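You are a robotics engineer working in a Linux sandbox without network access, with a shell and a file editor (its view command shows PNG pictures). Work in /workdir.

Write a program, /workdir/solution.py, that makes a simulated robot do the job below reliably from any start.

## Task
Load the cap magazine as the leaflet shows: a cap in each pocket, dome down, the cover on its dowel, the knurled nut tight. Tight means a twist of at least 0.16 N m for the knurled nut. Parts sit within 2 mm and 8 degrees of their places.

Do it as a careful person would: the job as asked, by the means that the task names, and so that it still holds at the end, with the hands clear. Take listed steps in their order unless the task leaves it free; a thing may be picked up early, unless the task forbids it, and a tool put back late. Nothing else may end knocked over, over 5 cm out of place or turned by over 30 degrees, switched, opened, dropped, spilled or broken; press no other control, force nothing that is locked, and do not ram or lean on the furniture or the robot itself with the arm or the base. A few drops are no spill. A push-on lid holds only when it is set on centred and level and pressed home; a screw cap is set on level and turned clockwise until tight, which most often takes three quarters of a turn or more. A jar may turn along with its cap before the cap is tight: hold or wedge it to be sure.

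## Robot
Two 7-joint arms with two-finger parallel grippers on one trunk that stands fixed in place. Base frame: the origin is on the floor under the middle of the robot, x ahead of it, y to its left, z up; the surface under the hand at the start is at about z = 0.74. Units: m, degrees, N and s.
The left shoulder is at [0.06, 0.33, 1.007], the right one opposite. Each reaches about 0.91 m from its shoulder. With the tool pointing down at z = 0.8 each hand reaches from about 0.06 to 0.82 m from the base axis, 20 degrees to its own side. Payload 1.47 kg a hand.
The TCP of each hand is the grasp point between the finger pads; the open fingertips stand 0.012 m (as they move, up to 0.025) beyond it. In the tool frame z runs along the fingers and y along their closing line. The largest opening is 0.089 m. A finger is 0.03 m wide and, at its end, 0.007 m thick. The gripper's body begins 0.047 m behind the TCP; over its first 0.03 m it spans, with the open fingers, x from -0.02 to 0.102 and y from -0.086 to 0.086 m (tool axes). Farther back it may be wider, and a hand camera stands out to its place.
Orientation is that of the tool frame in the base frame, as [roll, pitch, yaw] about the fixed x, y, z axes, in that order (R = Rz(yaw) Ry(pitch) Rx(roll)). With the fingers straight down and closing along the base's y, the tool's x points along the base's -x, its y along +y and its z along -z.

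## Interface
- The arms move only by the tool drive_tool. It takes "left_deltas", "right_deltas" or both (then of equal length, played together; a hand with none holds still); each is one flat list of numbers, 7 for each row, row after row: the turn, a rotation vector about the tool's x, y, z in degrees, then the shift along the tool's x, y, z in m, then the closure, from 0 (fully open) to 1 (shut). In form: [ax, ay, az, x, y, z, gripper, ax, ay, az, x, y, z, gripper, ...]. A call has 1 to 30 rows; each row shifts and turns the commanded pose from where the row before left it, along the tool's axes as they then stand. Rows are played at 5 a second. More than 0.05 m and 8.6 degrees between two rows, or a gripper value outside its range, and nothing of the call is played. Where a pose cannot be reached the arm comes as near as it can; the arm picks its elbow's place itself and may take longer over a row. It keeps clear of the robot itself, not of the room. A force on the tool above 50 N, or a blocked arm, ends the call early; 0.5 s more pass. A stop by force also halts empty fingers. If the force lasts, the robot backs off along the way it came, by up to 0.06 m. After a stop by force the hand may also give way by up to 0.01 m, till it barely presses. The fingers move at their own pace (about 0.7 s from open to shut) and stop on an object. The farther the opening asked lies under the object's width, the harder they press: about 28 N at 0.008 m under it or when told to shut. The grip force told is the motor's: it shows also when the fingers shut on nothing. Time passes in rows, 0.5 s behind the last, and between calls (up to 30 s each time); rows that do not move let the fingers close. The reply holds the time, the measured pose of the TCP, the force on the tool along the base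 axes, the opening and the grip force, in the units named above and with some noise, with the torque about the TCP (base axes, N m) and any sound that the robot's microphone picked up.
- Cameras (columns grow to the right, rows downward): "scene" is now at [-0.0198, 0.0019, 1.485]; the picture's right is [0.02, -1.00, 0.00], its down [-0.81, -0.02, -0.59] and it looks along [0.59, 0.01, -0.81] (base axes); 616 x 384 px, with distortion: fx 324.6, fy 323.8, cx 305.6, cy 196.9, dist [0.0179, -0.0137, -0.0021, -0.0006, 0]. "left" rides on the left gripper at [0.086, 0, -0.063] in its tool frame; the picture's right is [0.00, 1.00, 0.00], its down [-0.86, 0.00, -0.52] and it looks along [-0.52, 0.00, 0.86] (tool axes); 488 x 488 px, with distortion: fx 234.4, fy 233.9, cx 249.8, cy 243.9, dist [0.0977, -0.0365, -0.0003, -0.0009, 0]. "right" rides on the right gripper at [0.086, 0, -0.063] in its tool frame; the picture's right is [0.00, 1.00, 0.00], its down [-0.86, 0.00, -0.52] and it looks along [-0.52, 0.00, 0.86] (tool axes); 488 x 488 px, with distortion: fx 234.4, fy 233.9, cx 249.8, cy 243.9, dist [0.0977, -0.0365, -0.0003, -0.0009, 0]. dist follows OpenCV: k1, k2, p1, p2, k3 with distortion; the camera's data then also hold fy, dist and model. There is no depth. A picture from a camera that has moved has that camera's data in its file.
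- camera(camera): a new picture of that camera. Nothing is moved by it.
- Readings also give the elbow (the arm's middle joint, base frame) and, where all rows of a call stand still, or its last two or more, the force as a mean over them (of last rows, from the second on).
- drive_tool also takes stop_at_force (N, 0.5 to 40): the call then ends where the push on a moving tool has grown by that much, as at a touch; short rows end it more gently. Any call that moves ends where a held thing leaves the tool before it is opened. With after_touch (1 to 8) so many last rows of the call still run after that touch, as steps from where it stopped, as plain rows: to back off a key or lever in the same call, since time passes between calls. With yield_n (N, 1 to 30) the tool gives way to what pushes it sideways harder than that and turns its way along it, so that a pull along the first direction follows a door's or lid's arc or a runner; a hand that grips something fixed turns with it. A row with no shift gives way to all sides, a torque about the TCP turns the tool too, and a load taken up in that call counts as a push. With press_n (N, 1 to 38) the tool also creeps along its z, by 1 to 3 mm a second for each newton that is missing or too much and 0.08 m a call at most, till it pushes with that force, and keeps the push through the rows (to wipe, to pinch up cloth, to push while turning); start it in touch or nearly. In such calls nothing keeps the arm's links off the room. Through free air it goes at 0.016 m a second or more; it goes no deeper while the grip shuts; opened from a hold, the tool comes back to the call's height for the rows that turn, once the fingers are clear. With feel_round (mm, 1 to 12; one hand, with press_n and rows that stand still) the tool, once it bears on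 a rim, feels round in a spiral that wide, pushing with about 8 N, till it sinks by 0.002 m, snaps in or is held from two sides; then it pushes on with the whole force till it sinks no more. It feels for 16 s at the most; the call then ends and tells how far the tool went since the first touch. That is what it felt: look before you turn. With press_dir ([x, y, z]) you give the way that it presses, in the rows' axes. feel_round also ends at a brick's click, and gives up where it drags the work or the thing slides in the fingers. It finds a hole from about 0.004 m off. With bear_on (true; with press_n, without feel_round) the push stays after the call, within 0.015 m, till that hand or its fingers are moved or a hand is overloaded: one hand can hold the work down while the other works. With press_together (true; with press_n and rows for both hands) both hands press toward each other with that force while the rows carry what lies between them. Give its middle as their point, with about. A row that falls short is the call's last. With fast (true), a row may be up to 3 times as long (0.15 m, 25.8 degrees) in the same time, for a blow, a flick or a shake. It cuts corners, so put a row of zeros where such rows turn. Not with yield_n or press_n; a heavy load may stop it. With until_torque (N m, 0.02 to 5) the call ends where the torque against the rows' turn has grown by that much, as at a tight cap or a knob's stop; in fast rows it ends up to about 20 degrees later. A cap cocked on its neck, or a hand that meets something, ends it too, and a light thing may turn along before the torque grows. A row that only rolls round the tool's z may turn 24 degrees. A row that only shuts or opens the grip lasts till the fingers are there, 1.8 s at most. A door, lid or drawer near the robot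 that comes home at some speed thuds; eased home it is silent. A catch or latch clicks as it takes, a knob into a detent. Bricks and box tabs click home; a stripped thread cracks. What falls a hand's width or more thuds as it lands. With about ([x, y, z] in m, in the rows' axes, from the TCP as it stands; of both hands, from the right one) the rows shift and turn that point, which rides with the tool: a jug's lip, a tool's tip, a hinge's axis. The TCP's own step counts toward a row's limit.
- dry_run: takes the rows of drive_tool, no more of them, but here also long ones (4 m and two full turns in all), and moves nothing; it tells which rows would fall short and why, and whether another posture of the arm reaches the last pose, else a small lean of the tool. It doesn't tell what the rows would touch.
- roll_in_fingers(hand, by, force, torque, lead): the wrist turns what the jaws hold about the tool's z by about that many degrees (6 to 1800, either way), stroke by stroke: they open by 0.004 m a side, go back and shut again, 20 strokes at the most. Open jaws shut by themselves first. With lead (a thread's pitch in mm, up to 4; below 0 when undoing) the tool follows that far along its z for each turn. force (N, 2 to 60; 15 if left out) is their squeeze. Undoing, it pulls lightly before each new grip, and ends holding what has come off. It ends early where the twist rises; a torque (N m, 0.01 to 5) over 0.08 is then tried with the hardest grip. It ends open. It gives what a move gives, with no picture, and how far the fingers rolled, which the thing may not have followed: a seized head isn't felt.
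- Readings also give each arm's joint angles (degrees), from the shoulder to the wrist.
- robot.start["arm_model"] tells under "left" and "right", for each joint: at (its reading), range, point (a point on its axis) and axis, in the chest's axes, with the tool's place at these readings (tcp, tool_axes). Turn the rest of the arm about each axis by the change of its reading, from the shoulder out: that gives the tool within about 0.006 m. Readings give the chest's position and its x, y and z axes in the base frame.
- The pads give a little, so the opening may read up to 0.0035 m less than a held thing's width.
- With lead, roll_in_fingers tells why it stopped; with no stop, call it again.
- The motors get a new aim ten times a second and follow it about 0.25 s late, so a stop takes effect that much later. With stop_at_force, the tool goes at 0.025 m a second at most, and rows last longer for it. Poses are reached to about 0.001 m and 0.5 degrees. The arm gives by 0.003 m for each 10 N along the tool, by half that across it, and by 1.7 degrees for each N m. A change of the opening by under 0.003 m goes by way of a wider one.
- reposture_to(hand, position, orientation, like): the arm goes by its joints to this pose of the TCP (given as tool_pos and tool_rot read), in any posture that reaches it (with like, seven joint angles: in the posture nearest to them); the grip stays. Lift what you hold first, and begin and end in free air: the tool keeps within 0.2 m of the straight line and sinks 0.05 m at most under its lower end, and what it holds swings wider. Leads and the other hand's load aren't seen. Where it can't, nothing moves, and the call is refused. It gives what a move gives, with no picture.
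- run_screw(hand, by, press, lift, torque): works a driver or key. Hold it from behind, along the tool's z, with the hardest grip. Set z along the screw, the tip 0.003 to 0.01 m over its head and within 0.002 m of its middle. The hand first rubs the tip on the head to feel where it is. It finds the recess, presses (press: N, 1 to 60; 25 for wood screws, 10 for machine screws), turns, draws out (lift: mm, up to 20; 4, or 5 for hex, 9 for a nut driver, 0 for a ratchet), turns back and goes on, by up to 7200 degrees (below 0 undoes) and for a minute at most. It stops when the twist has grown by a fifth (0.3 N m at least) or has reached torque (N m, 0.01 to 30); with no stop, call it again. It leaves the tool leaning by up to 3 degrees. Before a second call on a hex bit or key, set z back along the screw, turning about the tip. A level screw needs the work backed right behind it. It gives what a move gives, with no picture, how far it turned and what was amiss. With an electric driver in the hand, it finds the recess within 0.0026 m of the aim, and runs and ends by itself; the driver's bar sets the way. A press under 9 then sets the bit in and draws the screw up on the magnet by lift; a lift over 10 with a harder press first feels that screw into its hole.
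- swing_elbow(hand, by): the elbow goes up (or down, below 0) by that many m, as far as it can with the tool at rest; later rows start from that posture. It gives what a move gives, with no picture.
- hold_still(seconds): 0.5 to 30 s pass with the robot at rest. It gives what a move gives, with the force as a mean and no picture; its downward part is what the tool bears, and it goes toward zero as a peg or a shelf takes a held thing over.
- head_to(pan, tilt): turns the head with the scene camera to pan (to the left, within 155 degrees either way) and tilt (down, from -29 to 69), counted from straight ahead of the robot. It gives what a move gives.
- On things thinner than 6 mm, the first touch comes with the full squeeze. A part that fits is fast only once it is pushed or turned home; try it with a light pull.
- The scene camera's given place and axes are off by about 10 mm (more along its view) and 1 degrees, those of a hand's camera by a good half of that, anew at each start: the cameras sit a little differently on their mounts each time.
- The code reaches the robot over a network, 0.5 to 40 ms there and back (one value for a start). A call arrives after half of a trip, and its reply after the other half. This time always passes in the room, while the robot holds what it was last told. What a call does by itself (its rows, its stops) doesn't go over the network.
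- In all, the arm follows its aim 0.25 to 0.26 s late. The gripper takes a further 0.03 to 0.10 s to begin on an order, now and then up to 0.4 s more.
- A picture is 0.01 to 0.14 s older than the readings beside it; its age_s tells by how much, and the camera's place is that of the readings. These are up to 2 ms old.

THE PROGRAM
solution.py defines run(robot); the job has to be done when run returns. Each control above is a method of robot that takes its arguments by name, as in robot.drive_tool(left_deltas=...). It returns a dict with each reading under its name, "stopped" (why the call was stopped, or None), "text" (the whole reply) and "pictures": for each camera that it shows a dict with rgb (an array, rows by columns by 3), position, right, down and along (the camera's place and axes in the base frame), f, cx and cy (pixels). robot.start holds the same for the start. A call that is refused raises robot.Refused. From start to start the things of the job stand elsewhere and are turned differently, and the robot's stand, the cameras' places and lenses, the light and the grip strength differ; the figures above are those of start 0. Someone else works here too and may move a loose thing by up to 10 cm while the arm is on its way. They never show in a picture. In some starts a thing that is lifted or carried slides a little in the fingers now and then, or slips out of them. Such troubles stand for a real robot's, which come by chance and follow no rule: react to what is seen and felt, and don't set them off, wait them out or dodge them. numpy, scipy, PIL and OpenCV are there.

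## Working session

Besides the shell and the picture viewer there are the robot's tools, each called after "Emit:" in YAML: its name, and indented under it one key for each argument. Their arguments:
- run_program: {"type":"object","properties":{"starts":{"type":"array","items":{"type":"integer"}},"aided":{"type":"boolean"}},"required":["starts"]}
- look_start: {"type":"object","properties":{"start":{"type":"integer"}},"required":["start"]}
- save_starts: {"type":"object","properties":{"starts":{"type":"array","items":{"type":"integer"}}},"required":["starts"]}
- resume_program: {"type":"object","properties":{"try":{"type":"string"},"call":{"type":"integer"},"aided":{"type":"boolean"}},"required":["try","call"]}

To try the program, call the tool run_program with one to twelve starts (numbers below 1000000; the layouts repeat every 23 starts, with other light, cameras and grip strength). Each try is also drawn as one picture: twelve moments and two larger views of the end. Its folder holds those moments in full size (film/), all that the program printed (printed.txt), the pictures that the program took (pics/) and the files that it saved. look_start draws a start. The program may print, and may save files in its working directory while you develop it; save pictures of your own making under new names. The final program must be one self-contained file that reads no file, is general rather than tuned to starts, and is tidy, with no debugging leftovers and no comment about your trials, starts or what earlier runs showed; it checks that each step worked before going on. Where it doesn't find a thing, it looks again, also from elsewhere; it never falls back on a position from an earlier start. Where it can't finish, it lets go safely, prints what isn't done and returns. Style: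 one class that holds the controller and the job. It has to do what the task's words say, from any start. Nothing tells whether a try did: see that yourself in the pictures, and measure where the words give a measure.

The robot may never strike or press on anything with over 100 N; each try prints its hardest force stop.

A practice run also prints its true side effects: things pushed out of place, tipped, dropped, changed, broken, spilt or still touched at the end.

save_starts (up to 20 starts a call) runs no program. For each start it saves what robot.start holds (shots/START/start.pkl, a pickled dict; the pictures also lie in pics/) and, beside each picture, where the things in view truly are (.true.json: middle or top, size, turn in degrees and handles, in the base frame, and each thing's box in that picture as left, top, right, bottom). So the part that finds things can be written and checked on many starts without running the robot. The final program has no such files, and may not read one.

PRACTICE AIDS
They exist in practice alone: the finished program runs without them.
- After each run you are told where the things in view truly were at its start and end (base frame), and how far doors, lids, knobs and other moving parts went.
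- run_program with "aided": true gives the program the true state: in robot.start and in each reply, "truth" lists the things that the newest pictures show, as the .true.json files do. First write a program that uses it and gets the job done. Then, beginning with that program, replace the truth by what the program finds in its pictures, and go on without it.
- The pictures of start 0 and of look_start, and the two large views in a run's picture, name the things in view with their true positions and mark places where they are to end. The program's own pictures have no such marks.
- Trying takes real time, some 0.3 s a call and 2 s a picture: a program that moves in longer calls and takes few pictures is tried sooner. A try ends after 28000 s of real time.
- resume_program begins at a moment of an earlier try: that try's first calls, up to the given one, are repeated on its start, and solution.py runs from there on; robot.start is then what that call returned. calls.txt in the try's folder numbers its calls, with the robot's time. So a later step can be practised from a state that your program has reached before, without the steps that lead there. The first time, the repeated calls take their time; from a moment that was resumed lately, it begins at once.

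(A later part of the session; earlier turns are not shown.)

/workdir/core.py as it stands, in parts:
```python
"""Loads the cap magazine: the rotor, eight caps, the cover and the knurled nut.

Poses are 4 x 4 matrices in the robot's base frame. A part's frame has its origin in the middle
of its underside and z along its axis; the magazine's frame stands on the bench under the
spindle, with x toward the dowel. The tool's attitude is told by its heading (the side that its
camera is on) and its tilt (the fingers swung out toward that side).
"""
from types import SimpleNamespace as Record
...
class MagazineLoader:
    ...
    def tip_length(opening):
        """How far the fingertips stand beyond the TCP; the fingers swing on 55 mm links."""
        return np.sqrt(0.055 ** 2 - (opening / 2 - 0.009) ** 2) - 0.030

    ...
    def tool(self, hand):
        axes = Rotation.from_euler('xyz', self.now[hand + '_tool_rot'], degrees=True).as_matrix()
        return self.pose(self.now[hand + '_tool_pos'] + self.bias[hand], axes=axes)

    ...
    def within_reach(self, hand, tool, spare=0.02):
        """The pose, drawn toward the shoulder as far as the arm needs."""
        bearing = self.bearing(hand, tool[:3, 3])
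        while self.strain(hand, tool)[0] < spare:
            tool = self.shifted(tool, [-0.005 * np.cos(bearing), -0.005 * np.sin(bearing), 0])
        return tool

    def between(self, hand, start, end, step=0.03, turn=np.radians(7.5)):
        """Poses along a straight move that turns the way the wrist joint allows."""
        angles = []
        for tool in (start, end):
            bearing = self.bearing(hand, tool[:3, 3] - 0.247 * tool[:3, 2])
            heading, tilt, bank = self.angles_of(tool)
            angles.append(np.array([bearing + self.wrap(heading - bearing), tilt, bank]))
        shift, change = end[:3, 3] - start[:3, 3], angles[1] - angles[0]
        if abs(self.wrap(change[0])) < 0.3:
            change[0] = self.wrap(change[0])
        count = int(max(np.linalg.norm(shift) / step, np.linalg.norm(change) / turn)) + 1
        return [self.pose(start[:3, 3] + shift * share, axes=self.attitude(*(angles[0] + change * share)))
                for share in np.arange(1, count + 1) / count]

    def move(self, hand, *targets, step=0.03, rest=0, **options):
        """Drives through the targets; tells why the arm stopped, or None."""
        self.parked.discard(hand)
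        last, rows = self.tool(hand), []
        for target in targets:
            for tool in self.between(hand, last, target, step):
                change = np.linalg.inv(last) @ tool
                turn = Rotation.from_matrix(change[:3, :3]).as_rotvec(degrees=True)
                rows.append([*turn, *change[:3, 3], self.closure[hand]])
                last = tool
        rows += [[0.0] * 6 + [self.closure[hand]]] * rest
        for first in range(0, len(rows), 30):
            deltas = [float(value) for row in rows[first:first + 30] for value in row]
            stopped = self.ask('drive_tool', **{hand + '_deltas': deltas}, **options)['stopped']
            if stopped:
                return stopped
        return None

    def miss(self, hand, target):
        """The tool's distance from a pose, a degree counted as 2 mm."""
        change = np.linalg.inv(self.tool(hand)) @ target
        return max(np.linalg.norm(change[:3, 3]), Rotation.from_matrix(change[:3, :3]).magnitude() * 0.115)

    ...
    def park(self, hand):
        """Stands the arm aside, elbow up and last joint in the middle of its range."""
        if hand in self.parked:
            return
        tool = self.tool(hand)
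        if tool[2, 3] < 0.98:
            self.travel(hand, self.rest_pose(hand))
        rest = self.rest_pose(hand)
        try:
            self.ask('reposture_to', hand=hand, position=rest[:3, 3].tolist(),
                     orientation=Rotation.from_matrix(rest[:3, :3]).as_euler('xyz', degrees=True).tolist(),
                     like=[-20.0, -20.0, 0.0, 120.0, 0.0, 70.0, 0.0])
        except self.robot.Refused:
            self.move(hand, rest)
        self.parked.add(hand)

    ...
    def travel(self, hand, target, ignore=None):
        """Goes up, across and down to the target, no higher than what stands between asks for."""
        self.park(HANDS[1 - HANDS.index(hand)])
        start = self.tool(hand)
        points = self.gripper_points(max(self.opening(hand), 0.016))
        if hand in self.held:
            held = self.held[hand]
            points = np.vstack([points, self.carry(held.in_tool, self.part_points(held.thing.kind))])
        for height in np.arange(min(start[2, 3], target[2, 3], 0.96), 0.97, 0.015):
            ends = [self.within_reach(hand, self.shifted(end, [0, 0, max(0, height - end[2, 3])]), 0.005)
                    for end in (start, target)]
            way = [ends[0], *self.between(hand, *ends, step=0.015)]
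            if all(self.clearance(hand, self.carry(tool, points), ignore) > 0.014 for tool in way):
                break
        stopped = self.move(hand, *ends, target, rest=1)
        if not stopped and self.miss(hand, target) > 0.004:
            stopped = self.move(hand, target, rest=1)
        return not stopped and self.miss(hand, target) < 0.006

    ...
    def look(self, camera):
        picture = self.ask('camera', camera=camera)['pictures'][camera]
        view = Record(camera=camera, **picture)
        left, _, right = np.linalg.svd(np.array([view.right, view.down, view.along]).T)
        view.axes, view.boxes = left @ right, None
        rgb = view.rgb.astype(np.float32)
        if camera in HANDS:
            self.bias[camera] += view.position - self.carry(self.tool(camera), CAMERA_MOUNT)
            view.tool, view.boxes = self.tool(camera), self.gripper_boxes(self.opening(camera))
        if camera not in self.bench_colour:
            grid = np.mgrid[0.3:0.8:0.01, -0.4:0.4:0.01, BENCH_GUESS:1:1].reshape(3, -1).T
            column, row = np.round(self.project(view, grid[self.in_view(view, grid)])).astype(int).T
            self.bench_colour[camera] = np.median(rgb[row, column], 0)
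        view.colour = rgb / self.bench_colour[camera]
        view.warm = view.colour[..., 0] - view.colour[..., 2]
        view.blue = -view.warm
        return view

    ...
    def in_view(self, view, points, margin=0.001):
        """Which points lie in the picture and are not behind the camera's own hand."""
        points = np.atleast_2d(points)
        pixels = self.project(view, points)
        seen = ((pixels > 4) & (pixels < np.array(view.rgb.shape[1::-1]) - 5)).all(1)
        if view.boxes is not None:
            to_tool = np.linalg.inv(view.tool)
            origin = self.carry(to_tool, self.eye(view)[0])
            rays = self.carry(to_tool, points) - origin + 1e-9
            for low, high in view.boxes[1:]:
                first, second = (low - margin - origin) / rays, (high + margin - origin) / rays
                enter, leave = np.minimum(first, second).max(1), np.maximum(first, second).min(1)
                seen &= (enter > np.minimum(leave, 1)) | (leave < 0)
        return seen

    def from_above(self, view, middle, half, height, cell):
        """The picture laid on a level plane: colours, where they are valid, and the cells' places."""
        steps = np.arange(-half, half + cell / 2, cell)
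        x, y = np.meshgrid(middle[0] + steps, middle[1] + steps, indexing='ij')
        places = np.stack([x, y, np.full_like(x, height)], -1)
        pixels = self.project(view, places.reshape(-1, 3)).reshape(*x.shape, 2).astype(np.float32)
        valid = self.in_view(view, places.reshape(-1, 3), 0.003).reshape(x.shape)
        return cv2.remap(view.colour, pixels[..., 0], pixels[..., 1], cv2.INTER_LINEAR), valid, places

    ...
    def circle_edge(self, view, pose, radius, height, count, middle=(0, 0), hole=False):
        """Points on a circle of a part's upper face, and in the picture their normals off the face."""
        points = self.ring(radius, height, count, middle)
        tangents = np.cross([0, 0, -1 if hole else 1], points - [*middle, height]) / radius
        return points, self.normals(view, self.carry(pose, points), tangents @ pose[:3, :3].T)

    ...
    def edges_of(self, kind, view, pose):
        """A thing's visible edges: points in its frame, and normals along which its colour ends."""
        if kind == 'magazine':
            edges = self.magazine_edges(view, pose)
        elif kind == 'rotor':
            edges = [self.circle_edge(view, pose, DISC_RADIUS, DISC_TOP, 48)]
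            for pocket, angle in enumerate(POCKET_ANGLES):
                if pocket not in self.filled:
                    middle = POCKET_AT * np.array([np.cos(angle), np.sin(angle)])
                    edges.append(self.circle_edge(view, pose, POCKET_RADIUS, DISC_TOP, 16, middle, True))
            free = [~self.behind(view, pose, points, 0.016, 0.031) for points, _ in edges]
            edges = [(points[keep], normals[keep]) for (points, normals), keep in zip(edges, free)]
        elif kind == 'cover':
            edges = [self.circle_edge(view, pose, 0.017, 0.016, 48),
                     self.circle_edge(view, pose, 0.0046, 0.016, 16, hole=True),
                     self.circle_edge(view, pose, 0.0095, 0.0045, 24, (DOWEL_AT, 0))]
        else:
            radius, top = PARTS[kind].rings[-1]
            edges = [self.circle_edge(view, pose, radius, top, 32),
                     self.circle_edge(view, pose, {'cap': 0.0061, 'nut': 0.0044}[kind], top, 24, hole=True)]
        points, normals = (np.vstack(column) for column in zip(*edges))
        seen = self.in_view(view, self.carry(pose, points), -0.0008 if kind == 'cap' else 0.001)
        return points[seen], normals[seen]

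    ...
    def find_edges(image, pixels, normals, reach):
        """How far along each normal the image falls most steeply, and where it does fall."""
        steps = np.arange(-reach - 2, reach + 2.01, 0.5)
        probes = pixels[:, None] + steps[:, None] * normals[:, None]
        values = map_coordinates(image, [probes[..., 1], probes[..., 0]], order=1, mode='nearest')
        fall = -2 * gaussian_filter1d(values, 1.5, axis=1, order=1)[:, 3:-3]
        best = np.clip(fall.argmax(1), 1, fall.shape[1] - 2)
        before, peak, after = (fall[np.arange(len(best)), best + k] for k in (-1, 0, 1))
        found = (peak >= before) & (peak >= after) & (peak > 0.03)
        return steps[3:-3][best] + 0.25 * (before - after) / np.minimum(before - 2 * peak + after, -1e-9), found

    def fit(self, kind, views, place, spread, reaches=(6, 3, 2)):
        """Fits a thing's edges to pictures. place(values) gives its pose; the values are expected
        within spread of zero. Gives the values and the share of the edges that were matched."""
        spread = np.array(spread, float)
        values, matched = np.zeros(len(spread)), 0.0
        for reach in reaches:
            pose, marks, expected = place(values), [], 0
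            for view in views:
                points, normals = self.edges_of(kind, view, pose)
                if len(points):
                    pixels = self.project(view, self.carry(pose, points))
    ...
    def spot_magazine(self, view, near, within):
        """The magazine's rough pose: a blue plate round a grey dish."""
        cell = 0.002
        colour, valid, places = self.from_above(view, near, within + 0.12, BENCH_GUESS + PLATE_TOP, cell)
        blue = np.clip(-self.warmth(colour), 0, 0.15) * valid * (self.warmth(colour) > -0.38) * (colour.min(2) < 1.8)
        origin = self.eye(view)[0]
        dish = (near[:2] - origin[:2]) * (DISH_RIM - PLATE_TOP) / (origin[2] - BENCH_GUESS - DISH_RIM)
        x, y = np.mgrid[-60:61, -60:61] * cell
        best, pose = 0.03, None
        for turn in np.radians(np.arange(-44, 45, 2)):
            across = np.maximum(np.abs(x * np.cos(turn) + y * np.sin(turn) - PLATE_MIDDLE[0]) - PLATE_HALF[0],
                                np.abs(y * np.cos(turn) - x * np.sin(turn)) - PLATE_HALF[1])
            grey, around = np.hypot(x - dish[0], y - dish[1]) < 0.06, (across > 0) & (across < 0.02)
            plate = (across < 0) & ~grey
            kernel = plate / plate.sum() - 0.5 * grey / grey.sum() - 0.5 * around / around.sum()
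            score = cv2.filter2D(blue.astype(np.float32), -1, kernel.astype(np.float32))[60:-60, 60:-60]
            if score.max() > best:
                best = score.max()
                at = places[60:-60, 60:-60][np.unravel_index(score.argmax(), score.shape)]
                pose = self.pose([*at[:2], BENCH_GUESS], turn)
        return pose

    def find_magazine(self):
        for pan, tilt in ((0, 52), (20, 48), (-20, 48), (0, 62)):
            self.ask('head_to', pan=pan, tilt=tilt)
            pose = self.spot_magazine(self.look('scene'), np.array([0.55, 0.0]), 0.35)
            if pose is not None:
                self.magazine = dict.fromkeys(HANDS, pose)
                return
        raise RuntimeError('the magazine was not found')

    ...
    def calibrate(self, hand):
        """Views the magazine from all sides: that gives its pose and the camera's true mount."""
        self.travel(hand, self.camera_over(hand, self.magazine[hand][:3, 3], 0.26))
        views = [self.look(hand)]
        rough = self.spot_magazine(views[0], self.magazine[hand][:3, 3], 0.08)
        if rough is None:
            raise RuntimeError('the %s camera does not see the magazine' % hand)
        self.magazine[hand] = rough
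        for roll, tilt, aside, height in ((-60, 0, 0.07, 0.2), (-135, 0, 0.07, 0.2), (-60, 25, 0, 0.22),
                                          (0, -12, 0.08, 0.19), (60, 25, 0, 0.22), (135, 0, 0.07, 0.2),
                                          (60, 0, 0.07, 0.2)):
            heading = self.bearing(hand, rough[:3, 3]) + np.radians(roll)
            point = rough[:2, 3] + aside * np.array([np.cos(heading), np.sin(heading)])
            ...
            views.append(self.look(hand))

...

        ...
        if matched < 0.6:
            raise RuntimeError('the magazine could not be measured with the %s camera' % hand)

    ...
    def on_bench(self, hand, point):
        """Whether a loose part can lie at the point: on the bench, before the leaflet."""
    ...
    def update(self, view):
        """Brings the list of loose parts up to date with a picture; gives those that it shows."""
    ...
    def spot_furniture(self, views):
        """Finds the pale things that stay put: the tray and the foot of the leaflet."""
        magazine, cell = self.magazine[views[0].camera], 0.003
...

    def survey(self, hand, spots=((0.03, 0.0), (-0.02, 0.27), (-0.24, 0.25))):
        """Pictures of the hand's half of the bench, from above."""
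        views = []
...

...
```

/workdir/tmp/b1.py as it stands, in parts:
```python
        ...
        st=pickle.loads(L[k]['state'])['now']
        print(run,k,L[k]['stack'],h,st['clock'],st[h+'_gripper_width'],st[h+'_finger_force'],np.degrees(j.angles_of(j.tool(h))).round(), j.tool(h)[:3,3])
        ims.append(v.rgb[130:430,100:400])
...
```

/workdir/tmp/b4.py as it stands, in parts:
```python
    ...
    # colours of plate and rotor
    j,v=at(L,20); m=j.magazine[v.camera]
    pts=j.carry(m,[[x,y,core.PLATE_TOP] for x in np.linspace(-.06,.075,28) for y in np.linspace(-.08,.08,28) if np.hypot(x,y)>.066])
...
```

View /workdir/tmp/o.png

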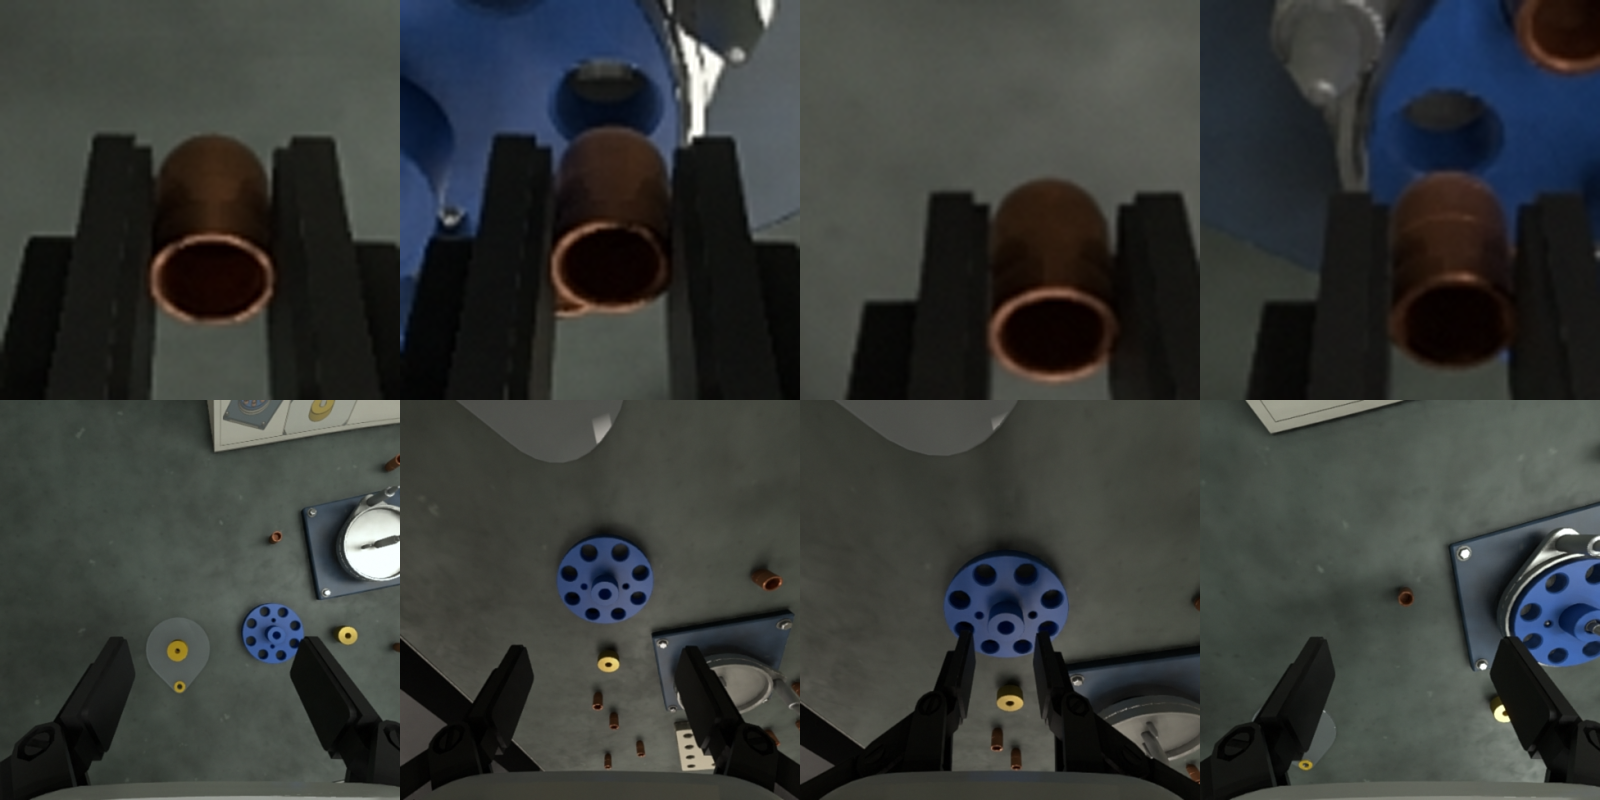

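```bash
cd /workdir && mkdir -p src && cat > src/1_head.py <<'E'
"""Loads the cap magazine: the rotor, eight caps, the cover and the knurled nut.

Poses are 4 x 4 matrices in the robot's base frame. A part's frame has its origin in the middle
of its underside and z along its axis; the magazine's frame stands on the bench under the
spindle, with x toward the dowel. The tool's attitude is told by its heading (the side that its
camera is on) and its tilt (the fingers swung out toward that side).
"""
from functools import lru_cache, partial
from itertools import product
from types import SimpleNamespace as Record

import cv2
import numpy as np
from scipy.ndimage import binary_fill_holes, gaussian_filter1d, map_coordinates
from scipy.optimize import least_squares
from scipy.spatial.transform import Rotation

HANDS = ('left', 'right')
SIDE = {'left': 1, 'right': -1}
DOWN = np.diag([1.0, -1.0, -1.0])
CAMERA_MOUNT = np.array([0.0861, 0.0, -0.0632])
FULL_OPENING = 0.0889
FINGER_HALF = 0.015
FINGER_GAP = 0.0012
GRIP_TILTS = np.radians([-25, -12, 0, 12, 22, 32, 45, 55, 65])
BENCH_GUESS = 0.74

# The magazine: heights over the bench, and places in its own frame.
PLATE_MIDDLE, PLATE_HALF, PLATE_TOP = np.array([0.0077, 0.0]), np.array([0.0776, 0.085]), 0.0103
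DISH_RADIUS, DISH_RIM, DISH_FLOOR = 0.0556, 0.0419, 0.0336
SPINDLE_TOP, DOWEL_TOP, DOWEL_AT = 0.090, 0.076, 0.0635
DISC_RADIUS, DISC_TOP = 0.0505, 0.014
POCKET_AT, POCKET_RADIUS, PIN_AT = 0.0393, 0.0085, 0.022
POCKET_ANGLES = np.radians(22.5 + 45 * np.arange(8))
SEAT_HEIGHTS = {'rotor': DISH_FLOOR, 'cover': DISH_FLOOR + 0.030, 'nut': DISH_FLOOR + 0.046}
TRAY_TOP, LEAFLET_LEAN = 0.014, np.radians(26)
THREAD_PITCH, NUT_TORQUE = 1.25, 0.3

# The leaflet's steps, each with the places that it fills; the pockets go by number.
STEPS = (('rotor',), (7, 0, 1, 6), (2, 3, 4, 5), ('cover',), ('nut',))

# rings: (radius, height) of the outline; band and width: the stretch that the fingers grip;
# floor: how low they may reach when the part is put in.
PARTS = {
    'rotor': Record(rings=((0.0505, 0), (0.0505, 0.014), (0.014, 0.030)), middle=0.012, round=False,
                    band=(0.014, 0.030), width=0.028, floor=0.017),
    'cap': Record(rings=((0.0035, 0), (0.0065, 0.0025), (0.008, 0.0065), (0.008, 0.015), (0.008, 0.023)),
                  middle=0.012, round=True, band=(0.0065, 0.023), width=0.016, floor=0.013),
    'cover': Record(rings=((0.055, 0), (0.055, 0.004), (0.017, 0.016)), middle=0.009, round=False,
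                    band=(0.004, 0.016), width=0.034, floor=0.0062),
    'nut': Record(rings=((0.008, 0), (0.015, 0.006), (0.015, 0.018)), middle=0.010, round=True,
                  band=(0.006, 0.018), width=0.030, floor=0.005),
}


class MagazineLoader:
    def __init__(self, robot):
        self.robot = robot
        self.now = dict(robot.start)
        self.closure = dict.fromkeys(HANDS, 0.0)
        self.bias = {hand: np.zeros(3) for hand in HANDS}
        self.arm_offset = {hand: np.zeros(3) for hand in HANDS}
        self.mount_error = {camera: np.zeros(6) for camera in (*HANDS, 'scene')}
        self.bench_colour = {}
        self.parked = set()
        self.magazine = None
        self.tray = None
        self.leaflet = None
        self.loose = {}
        self.numbered = 0
        self.seated = {}
        self.held = None
        self.stock_taken = False
        self.caps_counted = False
        self.nut_tight = False

    # ------------------------------------------------------------------ geometry

    @staticmethod
    def pose(position=(0, 0, 0), turn=0.0, axes=None):
        pose = np.eye(4)
        cos, sin = np.cos(turn), np.sin(turn)
        pose[:3, :3] = [[cos, -sin, 0], [sin, cos, 0], [0, 0, 1]] if axes is None else axes
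        pose[:3, 3] = position
        return pose

    @staticmethod
    def carry(pose, points):
        return np.asarray(points) @ pose[:3, :3].T + pose[:3, 3]

    @staticmethod
    def wrap(angle):
        return (angle + np.pi) % (2 * np.pi) - np.pi

    @staticmethod
    def turn_of(pose):
        return np.arctan2(pose[1, 0], pose[0, 0])

    @staticmethod
    def shifted(pose, shift):
        pose = pose.copy()
        pose[:3, 3] += shift
        return pose

    def raised(self, pose, rise):
        return self.shifted(pose, [0, 0, rise])

    def swung(self, pose, rotation, height):
        """The pose turned by a rotation vector, about the point that high on its own axis."""
        axes = cv2.Rodrigues(np.array(rotation, float))[0] @ pose[:3, :3]
        return self.pose(pose[:3, 3] + height * (pose[:3, 2] - axes[:, 2]), axes=axes)

    def aligned(self, pose, axis, height):
        """The pose swung the short way till its own axis lies along the given one."""
        about = np.cross(pose[:3, 2], axis)
        sine = np.linalg.norm(about)
        return self.swung(pose, about / (sine + 1e-12) * np.arctan2(sine, pose[:3, 2] @ axis), height)

    @staticmethod
    def lean_of(pose):
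        """How far a part's axis is off the vertical, and toward which side."""
        x, y, z = pose[:3, 2]
        return np.arctan2(np.hypot(x, y), z), np.arctan2(y, x) if np.hypot(x, y) > 0.02 else 0.0

    @staticmethod
    def attitude(heading, tilt=0.0, bank=0.0):
        return Rotation.from_euler('ZYX', [heading, -tilt, bank]).as_matrix() @ DOWN

    @staticmethod
    def angles_of(tool):
        return Rotation.from_matrix(tool[:3, :3] @ DOWN).as_euler('ZYX') * [1, -1, 1]

    @staticmethod
    def ring(radius, height, count, middle=(0, 0)):
        angle = (np.arange(count) + 0.5) * 2 * np.pi / count
        return np.stack([middle[0] + radius * np.cos(angle), middle[1] + radius * np.sin(angle),
                         np.full(count, height)], 1)

    @staticmethod
    def tip_length(opening):
        """How far the fingertips stand beyond the TCP; the fingers swing on 55 mm links."""
        return np.sqrt(0.055 ** 2 - (opening / 2 - 0.009) ** 2) - 0.030

    def gripper_boxes(self, opening):
        """Camera, palm, body, wrist and fingers as boxes (lower and upper corner) in the tool frame."""
        inner, tip = opening / 2, self.tip_length(opening)
        boxes = [((0.068, -0.02, -0.085), (0.102, 0.02, -0.047)),
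                 ((-0.02, -0.06, -0.077), (0.02, 0.06, -0.047)),
                 ((-0.056, -0.062, -0.15), (0.042, 0.062, -0.083)),
                 ((-0.06, -0.08, -0.32), (0.06, 0.08, -0.16))]
        for thickness, half, far, near in ((0.0065, FINGER_HALF, 0.0, 0.013), (0.012, FINGER_HALF, 0.013, 0.04),
                                           (0.02, 0.018, 0.04, 0.05), (0.044, 0.02, 0.05, 0.07)):
            boxes.append(((-half, inner, tip - near), (half, inner + thickness, tip - far)))
            boxes.append(((-half, -inner - thickness, tip - near), (half, -inner, tip - far)))
        return np.array(boxes)

    @lru_cache(maxsize=32)
    def gripper_points(self, opening):
        points = []
        for low, high in self.gripper_boxes(opening):
            step = 0.008 if high[2] > -0.02 else 0.011 if high[2] > -0.1 else 0.02
            counts = np.ceil((high - low) / step).astype(int) + 1
            grid = np.stack(np.meshgrid(*map(np.linspace, low, high, counts)), -1).reshape(-1, 3)
            points.append(grid[((grid == low) | (grid == high)).any(1)])
        return np.vstack(points)

    @staticmethod
    def circles(kind):
        """A part's outline as circles: radius, height and middle."""
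        circles = [(radius, height, (0, 0)) for radius, height in PARTS[kind].rings]
        return circles + [(0.011, 0.0045, (DOWEL_AT, 0))] * (kind == 'cover')

    @lru_cache(maxsize=4)
    def part_points(self, kind):
        return np.vstack([self.ring(radius, height, 24, middle) for radius, height, middle in self.circles(kind)])

    def outline(self, thing):
        return self.carry(thing.pose, self.part_points(thing.kind))

    def middle_of(self, thing):
        return self.carry(thing.pose, [0, 0, PARTS[thing.kind].middle])

    @property
    def bench(self):
        return self.magazine[2, 3]

    @staticmethod
    def kind_for(place):
        return place if place in PARTS else 'cap'

    def seat(self, place):
        if place in SEAT_HEIGHTS:
            return self.raised(self.magazine, SEAT_HEIGHTS[place])
        angle = POCKET_ANGLES[place]
        return self.magazine @ self.pose([POCKET_AT * np.cos(angle), POCKET_AT * np.sin(angle), DISH_FLOOR])

    # ------------------------------------------------------------------ what is in the way

    def obstacles(self, ignore=None, loose=True):
        """Upright blocks with rounded corners: x, y, turn, half length, half width, radius, top."""
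        fixed = [(*PLATE_MIDDLE, *PLATE_HALF, 0, PLATE_TOP), (0, 0, 0, 0, DISH_RADIUS, DISH_RIM),
                 (0, 0, 0, 0, 0.005, SPINDLE_TOP), (0.05, 0, 0.014, 0.006, 0.012, DISH_RIM),
                 (DOWEL_AT, 0, 0, 0, 0.007, 0.065), (DOWEL_AT, 0, 0, 0, 0.004, DOWEL_TOP)]
        fixed += [(*PLATE_MIDDLE + (PLATE_HALF - 0.01) * corner, 0, 0, 0.007, 0.017)
                  for corner in product((1, -1), repeat=2)]
        blocks = [(*self.carry(self.magazine, [x, y, 0])[:2], self.turn_of(self.magazine), *size, self.bench + top)
                  for x, y, *size, top in fixed]
        if self.tray is not None:
            blocks.append((*self.tray.pose[:2, 3], self.turn_of(self.tray.pose), *self.tray.half, 0,
                           self.bench + TRAY_TOP))
        for thing in [*self.seated.values(), *(self.loose.values() if loose else ())]:
            if thing is not ignore:
                slope = np.hypot(*thing.pose[:2, 2])
                for radius, height, middle in self.circles(thing.kind):
                    x, y, z = self.carry(thing.pose, [*middle, height])
                    blocks.append((x, y, 0, 0, 0, radius, z + radius * slope))
        return np.array(blocks)

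    @staticmethod
    def beside(blocks, points):
        """Seen from above, how far each point is outside each block."""
        x, y, turn, length, width, radius, _ = blocks.T[..., None]
        x, y, cos, sin = points[:, 0] - x, points[:, 1] - y, np.cos(turn), np.sin(turn)
        return np.hypot(np.maximum(np.abs(x * cos + y * sin) - length, 0),
                        np.maximum(np.abs(y * cos - x * sin) - width, 0)) - radius

    def ground(self, blocks, points):
        """The height of whatever lies under each point."""
        return np.where(self.beside(blocks, points) <= 0, blocks[:, 6:], self.bench).max(0)

    def footing(self, thing):
        """The height of what a part lies on or is sunk in."""
        around = self.middle_of(thing) + self.ring(PARTS[thing.kind].width / 2 + 0.002, 0, 15)
        return np.median(self.ground(self.obstacles(thing), around))

    def clearance(self, blocks, points):
        """The least distance from the points to the blocks and the leaflet, told up to 0.02 m."""
        least = 0.02
        if self.leaflet is not None:
            behind, aside, height = self.carry(np.linalg.inv(self.leaflet.pose), points).T
            before = height * np.sin(LEAFLET_LEAN) - behind * np.cos(LEAFLET_LEAN)
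            least = min(least, np.maximum(before, np.abs(aside) - self.leaflet.half).min() - 0.005)
        points = points[points[:, 2] < blocks[:, 6].max() + 0.02]
        if len(points):
            middle = points.mean(0, keepdims=True)
            blocks = blocks[self.beside(blocks, middle)[:, 0] < np.hypot(*(points - middle)[:, :2].T).max() + 0.02]
            least = np.maximum(self.beside(blocks, points), points[:, 2] - blocks[:, 6:]).min(initial=least)
        return least

    def clear_above(self, tool, points, blocks):
        """The pose, raised till the hand passes well over the bench and all that stands on it."""
        points = self.carry(tool, points)
        rise = max(0.0, self.bench + 0.035 - points[:, 2].min())
        while tool[2, 3] + rise < self.bench + 0.23 and self.clearance(blocks, points + [0, 0, rise]) < 0.014:
            rise += 0.006
        return self.raised(tool, rise)

    # ------------------------------------------------------------------ the arms

    def ask(self, control, **arguments):
        reply = getattr(self.robot, control)(**arguments)
        self.now.update(reply)
        return reply

    def tool(self, hand):
        axes = Rotation.from_euler('xyz', self.now[hand + '_tool_rot'], degrees=True).as_matrix()
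        return self.pose(self.now[hand + '_tool_pos'] + self.bias[hand], axes=axes)

    def opening(self, hand):
        return self.now[hand + '_gripper_width']

    @staticmethod
    def from_shoulder(hand, point):
        return np.asarray(point) - np.array([0.06, 0.33 * SIDE[hand], 1.007])[:len(point)]

    def bearing(self, hand, point):
        x, y = self.from_shoulder(hand, point[:2])
        return np.arctan2(y, x)

    def distance(self, hand, point):
        return np.linalg.norm(self.from_shoulder(hand, point[:2]))

    def nearer_hand(self, point):
        return min(HANDS, key=lambda hand: self.distance(hand, point) + 0.05 * (hand in self.parked))

    def posture(self, hand, tool):
        """For a pose, with the elbow up: the spare reach, the wrist's bend and the last joint's turn."""
        along = tool[:3, 2]
        hub = forearm = self.from_shoulder(hand, tool[:3, 3] - 0.247 * along)
        for _ in range(5):
            out = forearm - (forearm @ along) * along
            out /= np.linalg.norm(out) + 1e-9
            wrist = hub - 0.076 * out
            span = np.linalg.norm(wrist)
            slope = np.arcsin(wrist[2] / span) - np.arccos(min(1, (span ** 2 + 0.0347) / (0.7024 * span))) - 0.2225
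            forearm = np.array([*np.cos(slope) * wrist[:2] / np.hypot(*wrist[:2]), np.sin(slope)])
        return 0.649 - span, np.arccos(forearm @ along), np.arctan2(out @ tool[:3, 1], out @ tool[:3, 0])

    def within_reach(self, hand, tool, spare=0.02):
        """The pose, drawn toward the shoulder as far as the arm needs."""
        bearing = self.bearing(hand, tool[:3, 3])
        for _ in range(60):
            if self.posture(hand, tool)[0] >= spare:
                break
            tool = self.shifted(tool, [-0.005 * np.cos(bearing), -0.005 * np.sin(bearing), 0])
        return tool

    def between(self, hand, start, end, step, turn=np.radians(7.5)):
        """Poses along a straight move that turns the way the wrist joint allows."""
        angles = []
        for tool in (start, end):
            bearing = self.bearing(hand, tool[:3, 3] - 0.247 * tool[:3, 2])
            heading, tilt, bank = self.angles_of(tool)
            angles.append(np.array([bearing + self.wrap(heading - bearing), tilt, bank]))
        shift, change = end[:3, 3] - start[:3, 3], angles[1] - angles[0]
        if abs(self.wrap(change[0])) < 0.3:
            change[0] = self.wrap(change[0])
        count = int(max(np.linalg.norm(shift) / step, np.linalg.norm(change) / turn)) + 1
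        return [self.pose(start[:3, 3] + shift * share, axes=self.attitude(*(angles[0] + change * share)))
                for share in np.arange(1, count + 1) / count]

    def move(self, hand, *targets, step=0.036, rest=0, **options):
        """Drives through the targets; tells why the arm stopped, or None."""
        self.parked.discard(hand)
        last, rows = self.tool(hand), []
        for target in targets:
            for tool in self.between(hand, last, target, step):
                change = np.linalg.inv(last) @ tool
                turn = Rotation.from_matrix(change[:3, :3]).as_rotvec(degrees=True)
                rows.append([*turn, *change[:3, 3], self.closure[hand]])
                last = tool
        rows += [[0.0] * 6 + [self.closure[hand]]] * rest
        for first in range(0, len(rows), 30):
            deltas = [float(value) for row in rows[first:first + 30] for value in row]
            stopped = self.ask('drive_tool', **{hand + '_deltas': deltas}, **options)['stopped']
            if stopped:
                return stopped
        return None

    def rise(self, hand, height, step, **options):
        return self.move(hand, self.raised(self.tool(hand), height), step=step, **options)

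    def miss(self, hand, target):
        """The tool's distance from a pose, a degree counted as 2 mm."""
        change = np.linalg.inv(self.tool(hand)) @ target
        return max(np.linalg.norm(change[:3, 3]), Rotation.from_matrix(change[:3, :3]).magnitude() * 0.115)

    def settle(self, hand, target, within=0.0005):
        for _ in range(5):
            if self.miss(hand, target) < within:
                break
            self.move(hand, target, step=0.01)
        return self.miss(hand, target) < 0.002

    def set_fingers(self, hand, opening):
        closure = float(np.clip(1 - opening / FULL_OPENING, 0, 1))
        if closure != self.closure[hand]:
            self.closure[hand] = closure
            self.ask('drive_tool', **{hand + '_deltas': [0.0] * 6 + [closure]})

    def park(self, hand):
        """Stands the arm aside, elbow up and last joint in the middle of its range."""
        if hand in self.parked:
            return
        position = [0.38, 0.47 * SIDE[hand], 1.03]
        rest = self.pose(position, axes=self.attitude(self.bearing(hand, position)))
        if self.magazine is not None:
            self.go_over(hand, rest)
        try:
            self.ask('reposture_to', hand=hand, position=position, like=[-20.0, -20.0, 0.0, 120.0, 0.0, 70.0, 0.0],
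                     orientation=Rotation.from_matrix(rest[:3, :3]).as_euler('xyz', degrees=True).tolist())
        except self.robot.Refused:
            self.move(hand, rest)
        self.parked.add(hand)

    def go_over(self, hand, target):
        """Goes up, across and down to the target, no higher than what stands between asks for."""
        start, points = self.tool(hand), self.gripper_points(round(max(self.opening(hand), 0.016), 3))
        if self.held:
            points = np.vstack([points, self.carry(self.held.in_tool, self.part_points(self.held.thing.kind))])
        blocks = self.obstacles(self.held and self.held.thing)
        corners, way = [target], [start]
        if self.miss(hand, target) > 0.1:
            for index, end in enumerate((start, target)):
                heading, tilt, _ = self.angles_of(end)
                if tilt > np.radians(34):
                    eased = self.pose(end[:3, 3], axes=self.attitude(heading, np.radians(25)))
                    corners.insert(-1 if index else 0, self.within_reach(hand, eased))
        for corner in corners:
            way += self.between(hand, way[-1], corner, 0.025, np.radians(7))
        way = [self.clear_above(self.within_reach(hand, tool, 0.005), points, blocks) for tool in way]
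        steps = np.arange(len(way))
        heights = np.array([tool[2, 3] for tool in way])
        heights = (heights - 0.024 * np.abs(steps[:, None] - steps)).max(1)
        way = [self.within_reach(hand, self.raised(tool, height - tool[2, 3]), 0.004)
               for tool, height in zip(way, heights)]
        return self.move(hand, *way, target, rest=1)

    def travel(self, hand, target):
        """Parks the other arm and brings this one to the target; tells whether it got there."""
        self.park(HANDS[1 - HANDS.index(hand)])
        stopped = self.go_over(hand, target)
        if not stopped and self.miss(hand, target) > 0.004:
            stopped = self.move(hand, target, rest=1)
        return not stopped and self.miss(hand, target) < 0.006

E
cat > src/2_see.py <<'E'
    # ------------------------------------------------------------------ the cameras

    def look(self, camera):
        picture = self.ask('camera', camera=camera)['pictures'][camera]
        view = Record(camera=camera, **picture)
        left, _, right = np.linalg.svd(np.array([view.right, view.down, view.along]).T)
        view.axes, view.boxes = left @ right, None
        rgb = view.rgb.astype(np.float32)
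        if camera in HANDS:
            view.position = view.position + self.arm_offset[camera]
            self.bias[camera] += view.position - self.carry(self.tool(camera), CAMERA_MOUNT)
            view.tool, view.boxes = self.tool(camera), self.gripper_boxes(self.opening(camera))
        if camera not in self.bench_colour:
            grid = np.mgrid[0.3:0.8:0.01, -0.4:0.4:0.01, BENCH_GUESS:1:1].reshape(3, -1).T
            column, row = np.round(self.project(view, grid[self.in_view(view, grid)])).astype(int).T
            self.bench_colour[camera] = np.median(rgb[row, column], 0)
        view.colour = rgb / self.bench_colour[camera]
        view.warm = view.colour[..., 0] - view.colour[..., 2]
        view.blue = -view.warm
        return view

    def look_at(self, hand, point, distance, roll=0, tilt=30):
        """A picture by a hand's camera, aimed at a point from that far; the angles are in degrees."""
        axes = self.attitude(self.bearing(hand, point) + np.radians(roll), np.radians(tilt))
        camera = np.asarray(point) - distance * axes @ [-0.52, 0, 0.854]
        tool = self.within_reach(hand, self.pose(camera - axes @ CAMERA_MOUNT, axes=axes))
        self.set_fingers(hand, FULL_OPENING)
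        self.travel(hand, self.clear_above(tool, self.gripper_points(FULL_OPENING), self.obstacles()))
        return self.look(hand)

    def eye(self, view):
        error = self.mount_error[view.camera]
        return view.position + view.axes @ error[:3], view.axes @ cv2.Rodrigues(error[3:])[0]

    def project(self, view, points):
        origin, axes = self.eye(view)
        seen = (np.atleast_2d(points) - origin) @ axes
        x, y = np.clip(seen[:, :2] / np.maximum(seen[:, 2:], 1e-6), -1.3, 1.3).T
        k1, k2, p1, p2, k3 = view.dist
        square = x * x + y * y
        gain = 1 + square * (k1 + square * (k2 + square * k3))
        return np.stack([view.f * (x * gain + 2 * p1 * x * y + p2 * (square + 2 * x * x)) + view.cx,
                         view.fy * (y * gain + p1 * (square + 2 * y * y) + 2 * p2 * x * y) + view.cy], 1)

    def on_level(self, view, pixel, height):
        """Where the ray through a pixel comes to a height, or to each of several."""
        origin, axes = self.eye(view)
        lens = np.array([[view.f, 0, view.cx], [0, view.fy, view.cy], [0, 0, 1]])
        flat = cv2.undistortPoints(np.array(pixel, float).reshape(1, 1, 2), lens, np.array(view.dist, float))
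        ray = axes @ [*flat[0, 0], 1]
        return origin + np.multiply.outer((height - origin[2]) / min(ray[2], -1e-3), ray)

    def in_view(self, view, points, margin=0.001):
        """Which points lie in the picture and are not behind the camera's own hand."""
        points = np.atleast_2d(points)
        pixels = self.project(view, points)
        seen = ((pixels > 4) & (pixels < np.array(view.rgb.shape[1::-1]) - 5)).all(1)
        if view.boxes is not None:
            to_tool = np.linalg.inv(view.tool)
            origin = self.carry(to_tool, self.eye(view)[0])
            rays = self.carry(to_tool, points) - origin + 1e-9
            for low, high in view.boxes[1:]:
                first, second = (low - margin - origin) / rays, (high + margin - origin) / rays
                enter, leave = np.minimum(first, second).max(1), np.maximum(first, second).min(1)
                seen &= (enter > np.minimum(leave, 1)) | (leave < 0)
        return seen

    def behind(self, view, pose, points, radius, height):
        """Which points of a frame are hidden by a boss of that size on its axis."""
        origin = self.carry(np.linalg.inv(pose), self.eye(view)[0])
        rise = (height - points[:, 2:]) / (origin[2] - points[:, 2:])
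        ways = points + (origin - points) * rise * np.linspace(0, 1, 5)[:, None, None]
        return (np.hypot(ways[..., 0], ways[..., 1]) < radius).any(0) & (points[:, 2] < height)

    def behind_dish(self, view, points, radius=DISH_RADIUS, height=DISH_RIM):
        points = self.carry(np.linalg.inv(self.magazine), points)
        return self.behind(view, self.magazine, points, radius, height) & (np.hypot(*points[:, :2].T) > DISH_RADIUS)

    def from_above(self, view, middle, half, height, cell):
        """The picture laid on a level plane: colours, where they are valid, and the cells' places."""
        steps = np.arange(-half, half + cell / 2, cell)
        x, y = np.meshgrid(middle[0] + steps, middle[1] + steps, indexing='ij')
        places = np.stack([x, y, np.full_like(x, height)], -1)
        pixels = self.project(view, places.reshape(-1, 3)).reshape(*x.shape, 2).astype(np.float32)
        valid = self.in_view(view, places.reshape(-1, 3), 0.003).reshape(x.shape)
        return cv2.remap(view.colour, pixels[..., 0], pixels[..., 1], cv2.INTER_LINEAR), valid, places

    @staticmethod
    def warmth(colour):
        return (colour[..., 0] - colour[..., 2]) / (colour[..., 0] + colour[..., 2] + 0.3)

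    # ------------------------------------------------------------------ fitting outlines

    def normals(self, view, points, tangents):
        step = self.project(view, points + 1e-3 * tangents) - self.project(view, points)
        return np.stack([-step[:, 1], step[:, 0]], 1) / (np.linalg.norm(step, axis=1)[:, None] + 1e-12)

    def circle_edge(self, view, pose, radius, height, count, middle=(0, 0), hole=False):
        """Points on a circle of a part's upper face, and in the picture their normals off the face."""
        points = self.ring(radius, height, count, middle)
        tangents = np.cross([0, 0, -1 if hole else 1], points - [*middle, height]) / radius
        return points, self.normals(view, self.carry(pose, points), tangents @ pose[:3, :3].T)

    def silhouette(self, view, pose, kind, count=48):
        """Points on the outline of a round part, and their outward normals in the picture."""
        points = np.vstack([self.ring(radius, height, 48) for radius, height in PARTS[kind].rings])
        pixels = self.project(view, self.carry(pose, points))
        hull = cv2.convexHull(pixels.astype(np.float32), returnPoints=False)[:, 0]
        following = np.roll(hull, -1)
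        sides = pixels[following] - pixels[hull]
        lengths = np.linalg.norm(sides, axis=1) + 1e-9
        marks = (np.arange(count) + 0.5) * lengths.sum() / count
        side = np.searchsorted(np.cumsum(lengths), marks)
        share = (1 - (np.cumsum(lengths)[side] - marks) / lengths[side])[:, None]
        normals = np.stack([sides[side, 1], -sides[side, 0]], 1) / lengths[side, None]
        normals *= np.sign(((pixels[hull[side]] - pixels.mean(0)) * normals).sum(1))[:, None]
        return points[hull[side]] * (1 - share) + points[following[side]] * share, normals

    def magazine_edges(self, view, pose):
        origin = self.carry(np.linalg.inv(pose), self.eye(view)[0])
        edges = []
        for out in np.array([[1, 0, 0], [0, 1, 0], [-1, 0, 0], [0, -1, 0]]):
            along, half = np.cross([0, 0, 1], out), np.array([*PLATE_HALF, 0])
            points = [*PLATE_MIDDLE, PLATE_TOP] + half * (out + np.linspace(-0.85, 0.85, 30)[:, None] * along)
            free = ((origin - points) @ out < 0.012) & ~self.behind(view, pose, points, 0.06, DISH_RIM)
            free &= np.hypot(points[:, 0] - 0.085, points[:, 1]) > 0.035
            normals = self.normals(view, self.carry(pose, points), pose[:3, :3] @ along)
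            edges.append((points[free], normals[free]))
        points, normals = self.circle_edge(view, pose, DISH_RADIUS, DISH_RIM, 48)
        backdrop = points + (points - origin) * (DISH_RIM - PLATE_TOP) / (origin[2] - DISH_RIM)
        free = (np.abs(backdrop[:, :2] - PLATE_MIDDLE) < PLATE_HALF - 0.004).all(1) & (points[:, 0] < 0.038)
        free &= ((origin - points)[:, :2] * points[:, :2]).sum(1) < 0
        return edges + [(points[free], -normals[free])]

    def rotor_edges(self, view, pose):
        edges = [self.circle_edge(view, pose, DISC_RADIUS, DISC_TOP, 48)]
        for angle in POCKET_ANGLES:
            middle = POCKET_AT * np.array([np.cos(angle), np.sin(angle)])
            edges.append(self.circle_edge(view, pose, POCKET_RADIUS, DISC_TOP, 16, middle, True))
        free = [~self.behind(view, pose, points, 0.016, 0.031) for points, _ in edges]
        return [(points[keep], normals[keep]) for (points, normals), keep in zip(edges, free)]

    def round_edges(self, kind, view, pose, whole):
        """A cap's or the nut's upper face, or its whole outline; and the bore where that shows."""
        radius, top = PARTS[kind].rings[-1]
        bore = {'cap': 0.0061, 'nut': 0.0044}[kind]
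        edges = [self.silhouette(view, pose, kind) if whole else self.circle_edge(view, pose, radius, top, 32)]
        origin = self.carry(np.linalg.inv(pose), self.eye(view)[0])
        if origin[2] > 0.35 * np.linalg.norm(origin):
            edges.append(self.circle_edge(view, pose, bore, top, 24, hole=True))
        elif kind == 'nut' and origin[2] < -0.35 * np.linalg.norm(origin):
            edges.append(self.circle_edge(view, pose, bore, 0, 24))
        return edges

    def edges_of(self, kind, view, pose, whole=False):
        """A thing's visible edges: points in its frame, and normals along which its colour ends."""
        if kind == 'magazine':
            edges = self.magazine_edges(view, pose)
        elif kind == 'rotor':
            edges = self.rotor_edges(view, pose)
        elif kind == 'cover':
            edges = [self.circle_edge(view, pose, 0.017, 0.016, 48),
                     self.circle_edge(view, pose, 0.0046, 0.016, 16, hole=True),
                     self.circle_edge(view, pose, 0.0095, 0.0045, 24, (DOWEL_AT, 0))]
        else:
            edges = self.round_edges(kind, view, pose, whole)
        points, normals = (np.vstack(column) for column in zip(*edges))
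        seen = self.in_view(view, self.carry(pose, points), -0.0008 if kind == 'cap' else 0.001)
        if kind != 'magazine':
            seen &= ~self.behind_dish(view, self.carry(pose, points))
        return points[seen], normals[seen]

    @staticmethod
    def find_edges(image, pixels, normals, reach):
        """How far along each normal the image falls most steeply, and where it does fall."""
        steps = np.arange(-reach - 2, reach + 2.01, 0.5)
        probes = pixels[:, None] + steps[:, None] * normals[:, None]
        values = map_coordinates(image, [probes[..., 1], probes[..., 0]], order=1, mode='nearest')
        fall = -2 * gaussian_filter1d(values, 1.5, axis=1, order=1)[:, 3:-3]
        best = np.clip(fall.argmax(1), 1, fall.shape[1] - 2)
        before, peak, after = (fall[np.arange(len(best)), best + k] for k in (-1, 0, 1))
        found = (peak >= before) & (peak >= after) & (peak > 0.03)
        return steps[3:-3][best] + 0.25 * (before - after) / np.minimum(before - 2 * peak + after, -1e-9), found

    def fit(self, kind, views, place, spread, reaches, whole=False):
        """Fits a thing's edges to pictures. place(values) gives its pose; the values are expected
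        within spread of zero. Gives the values and the share of the edges that were matched."""
        spread = np.array(spread, float)
        values, matched = np.zeros(len(spread)), 0.0
        for reach in reaches:
            pose, marks, expected = place(values), [], 0
            for view in views:
                points, normals = self.edges_of(kind, view, pose, whole)
                if len(points):
                    pixels = self.project(view, self.carry(pose, points))
                    image = view.blue if kind in ('rotor', 'magazine') else view.warm
                    offsets, found = self.find_edges(image, pixels, normals, reach)
                    targets = (pixels * normals).sum(1) + offsets
                    marks.append((view, points[found], normals[found], targets[found]))
                    expected += len(points)
            if sum(len(mark[1]) for mark in marks) < 8:
                return values, 0.0

            def misfit(scaled):
                pose = place(scaled * spread)
                return np.concatenate([(self.project(view, self.carry(pose, points)) * normals).sum(1) - targets
                                       for view, points, normals, targets in marks])

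            def cost(scaled):
                scale = max(0.4, reach / 4)
                errors = misfit(scaled) / scale
                return np.r_[scale * np.sign(errors) * np.sqrt(np.log1p(errors ** 2)), 0.5 * scaled]

            scaled = least_squares(cost, values / spread, max_nfev=20).x
            values, matched = scaled * spread, (np.abs(misfit(scaled)) < 1).sum() / expected
        return values, matched

    # ------------------------------------------------------------------ finding the magazine

    def spot_magazine(self, view, near, within):
        """The magazine's rough pose: a blue plate round a grey dish."""
        cell = 0.002
        colour, valid, places = self.from_above(view, near, within + 0.12, BENCH_GUESS + PLATE_TOP, cell)
        blue = np.clip(-self.warmth(colour), 0, 0.15) * valid * (self.warmth(colour) > -0.38) * (colour.min(2) < 1.8)
        origin = self.eye(view)[0]
        dish = (near[:2] - origin[:2]) * (DISH_RIM - PLATE_TOP) / (origin[2] - BENCH_GUESS - DISH_RIM)
        x, y = np.mgrid[-60:61, -60:61] * cell
        best, pose = 0.03, None
        for turn in np.radians(np.arange(-44, 45, 2)):
            across = np.maximum(np.abs(x * np.cos(turn) + y * np.sin(turn) - PLATE_MIDDLE[0]) - PLATE_HALF[0],
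                                np.abs(y * np.cos(turn) - x * np.sin(turn)) - PLATE_HALF[1])
            grey, around = np.hypot(x - dish[0], y - dish[1]) < 0.06, (across > 0) & (across < 0.02)
            plate = (across < 0) & ~grey
            kernel = plate / plate.sum() - 0.5 * grey / grey.sum() - 0.5 * around / around.sum()
            score = cv2.filter2D(blue.astype(np.float32), -1, kernel.astype(np.float32))[60:-60, 60:-60]
            if score.max() > best:
                best = score.max()
                at = places[60:-60, 60:-60][np.unravel_index(score.argmax(), score.shape)]
                pose = self.pose([*at[:2], BENCH_GUESS], turn)
        return pose

    def find_magazine(self):
        for pan, tilt in ((0, 52), (20, 48), (-20, 48), (0, 62)):
            self.ask('head_to', pan=pan, tilt=tilt)
            self.magazine = self.spot_magazine(self.look('scene'), np.array([0.55, 0.0]), 0.35)
            if self.magazine is not None:
                return
        raise RuntimeError('the magazine was not found')

    def calibrate(self, hand):
        """Views the magazine from all sides: that gives the camera's true mount, and the magazine's
        pose as this arm has it."""
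        def place(values):
            self.mount_error[hand] = values[4:]
            return rough @ self.pose(values[:3], values[3])

        for distance, within in ((0.26, 0.08), (0.33, 0.16), (0.22, 0.08)):
            views = [self.look_at(hand, self.magazine[:3, 3], distance)]
            rough = self.spot_magazine(views[0], self.magazine[:3, 3], within)
            if rough is None:
                continue
            for roll, tilt in ((-60, 0), (-135, 0), (-60, 25), (0, -5), (60, 25), (135, 0), (60, 0)):
                views.append(self.look_at(hand, rough[:3, 3] + [0, 0, 0.02], distance - 0.06, roll, tilt))
            values, matched = self.fit('magazine', views, place, [0.01, 0.01, 0.005, 0.05] + [0.005] * 3 + [0.01] * 3,
                                       (14, 9, 5, 3, 2))
            if matched > 0.6:
                return place(values)
            self.mount_error[hand] = np.zeros(6)
        raise RuntimeError('the magazine could not be measured with the %s camera' % hand)

    def spot_furniture(self, views):
        """Finds the pale things that stay put: the tray and the foot of the leaflet."""
        spindle, cell = self.magazine[:2, 3], 0.003
        votes, tries = 0, 0
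        for view in views:
            colour, valid, places = self.from_above(view, spindle, 0.6, self.bench + 0.008, cell)
            votes = votes + valid * (colour.min(2) > 1.35) * (np.abs(self.warmth(colour)) < 0.17)
            tries = tries + valid
        pale = (votes > 0.6 * tries) & (np.linalg.norm(places[..., :2] - spindle, axis=2) > 0.09)
        pale = cv2.morphologyEx(pale.astype(np.uint8), cv2.MORPH_CLOSE, np.ones((3, 3)))
        count, labels = cv2.connectedComponents(pale)
        for label in range(1, count):
            patch = places[labels == label][:, :2]
            if len(patch) * cell ** 2 < 0.005:
                continue
            middle, size, turn = cv2.minAreaRect(patch.astype(np.float32))
            if max(size) < 0.25 and self.on_bench([*middle, 0]) and min(size) > 0.05:
                self.tray = Record(pose=self.pose([*middle, 0], np.radians(turn)), half=np.array(size) / 2 + cell)
            elif max(size) > 0.3 and abs(middle[1] - spindle[1]) < 0.3 and middle[0] > spindle[0]:
                hull = cv2.convexHull(patch.astype(np.float32))[:, 0]
                sides = [(start, end) for start, end in zip(hull, np.roll(hull, -1, 0))
                         if end[1] - start[1] < -abs(end[0] - start[0])]
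                start, end = max(sides, key=lambda side: side[0][1] - side[1][1])
                foot = self.pose([*start, self.bench], np.arctan2(end[0] - start[0], start[1] - end[1]))
                behind, aside, _ = self.carry(np.linalg.inv(foot), np.c_[patch, patch[:, 0] * 0]).T
                ends = np.array([aside[behind < 0.03].min(), aside[behind < 0.03].max()])
                self.leaflet = Record(pose=foot @ self.pose([-cell, ends.mean(), 0]), half=np.ptp(ends) / 2)

    def survey(self, hand, spots=((0.03, 0.0), (-0.02, 0.27), (-0.24, 0.25)), distance=0.34):
        """Pictures of the hand's half of the bench, from above."""
        return [self.look_at(hand, self.carry(self.magazine, [ahead, aside * SIDE[hand], 0]), distance)
                for ahead, aside in spots]

E
```

```text
(no output)
```

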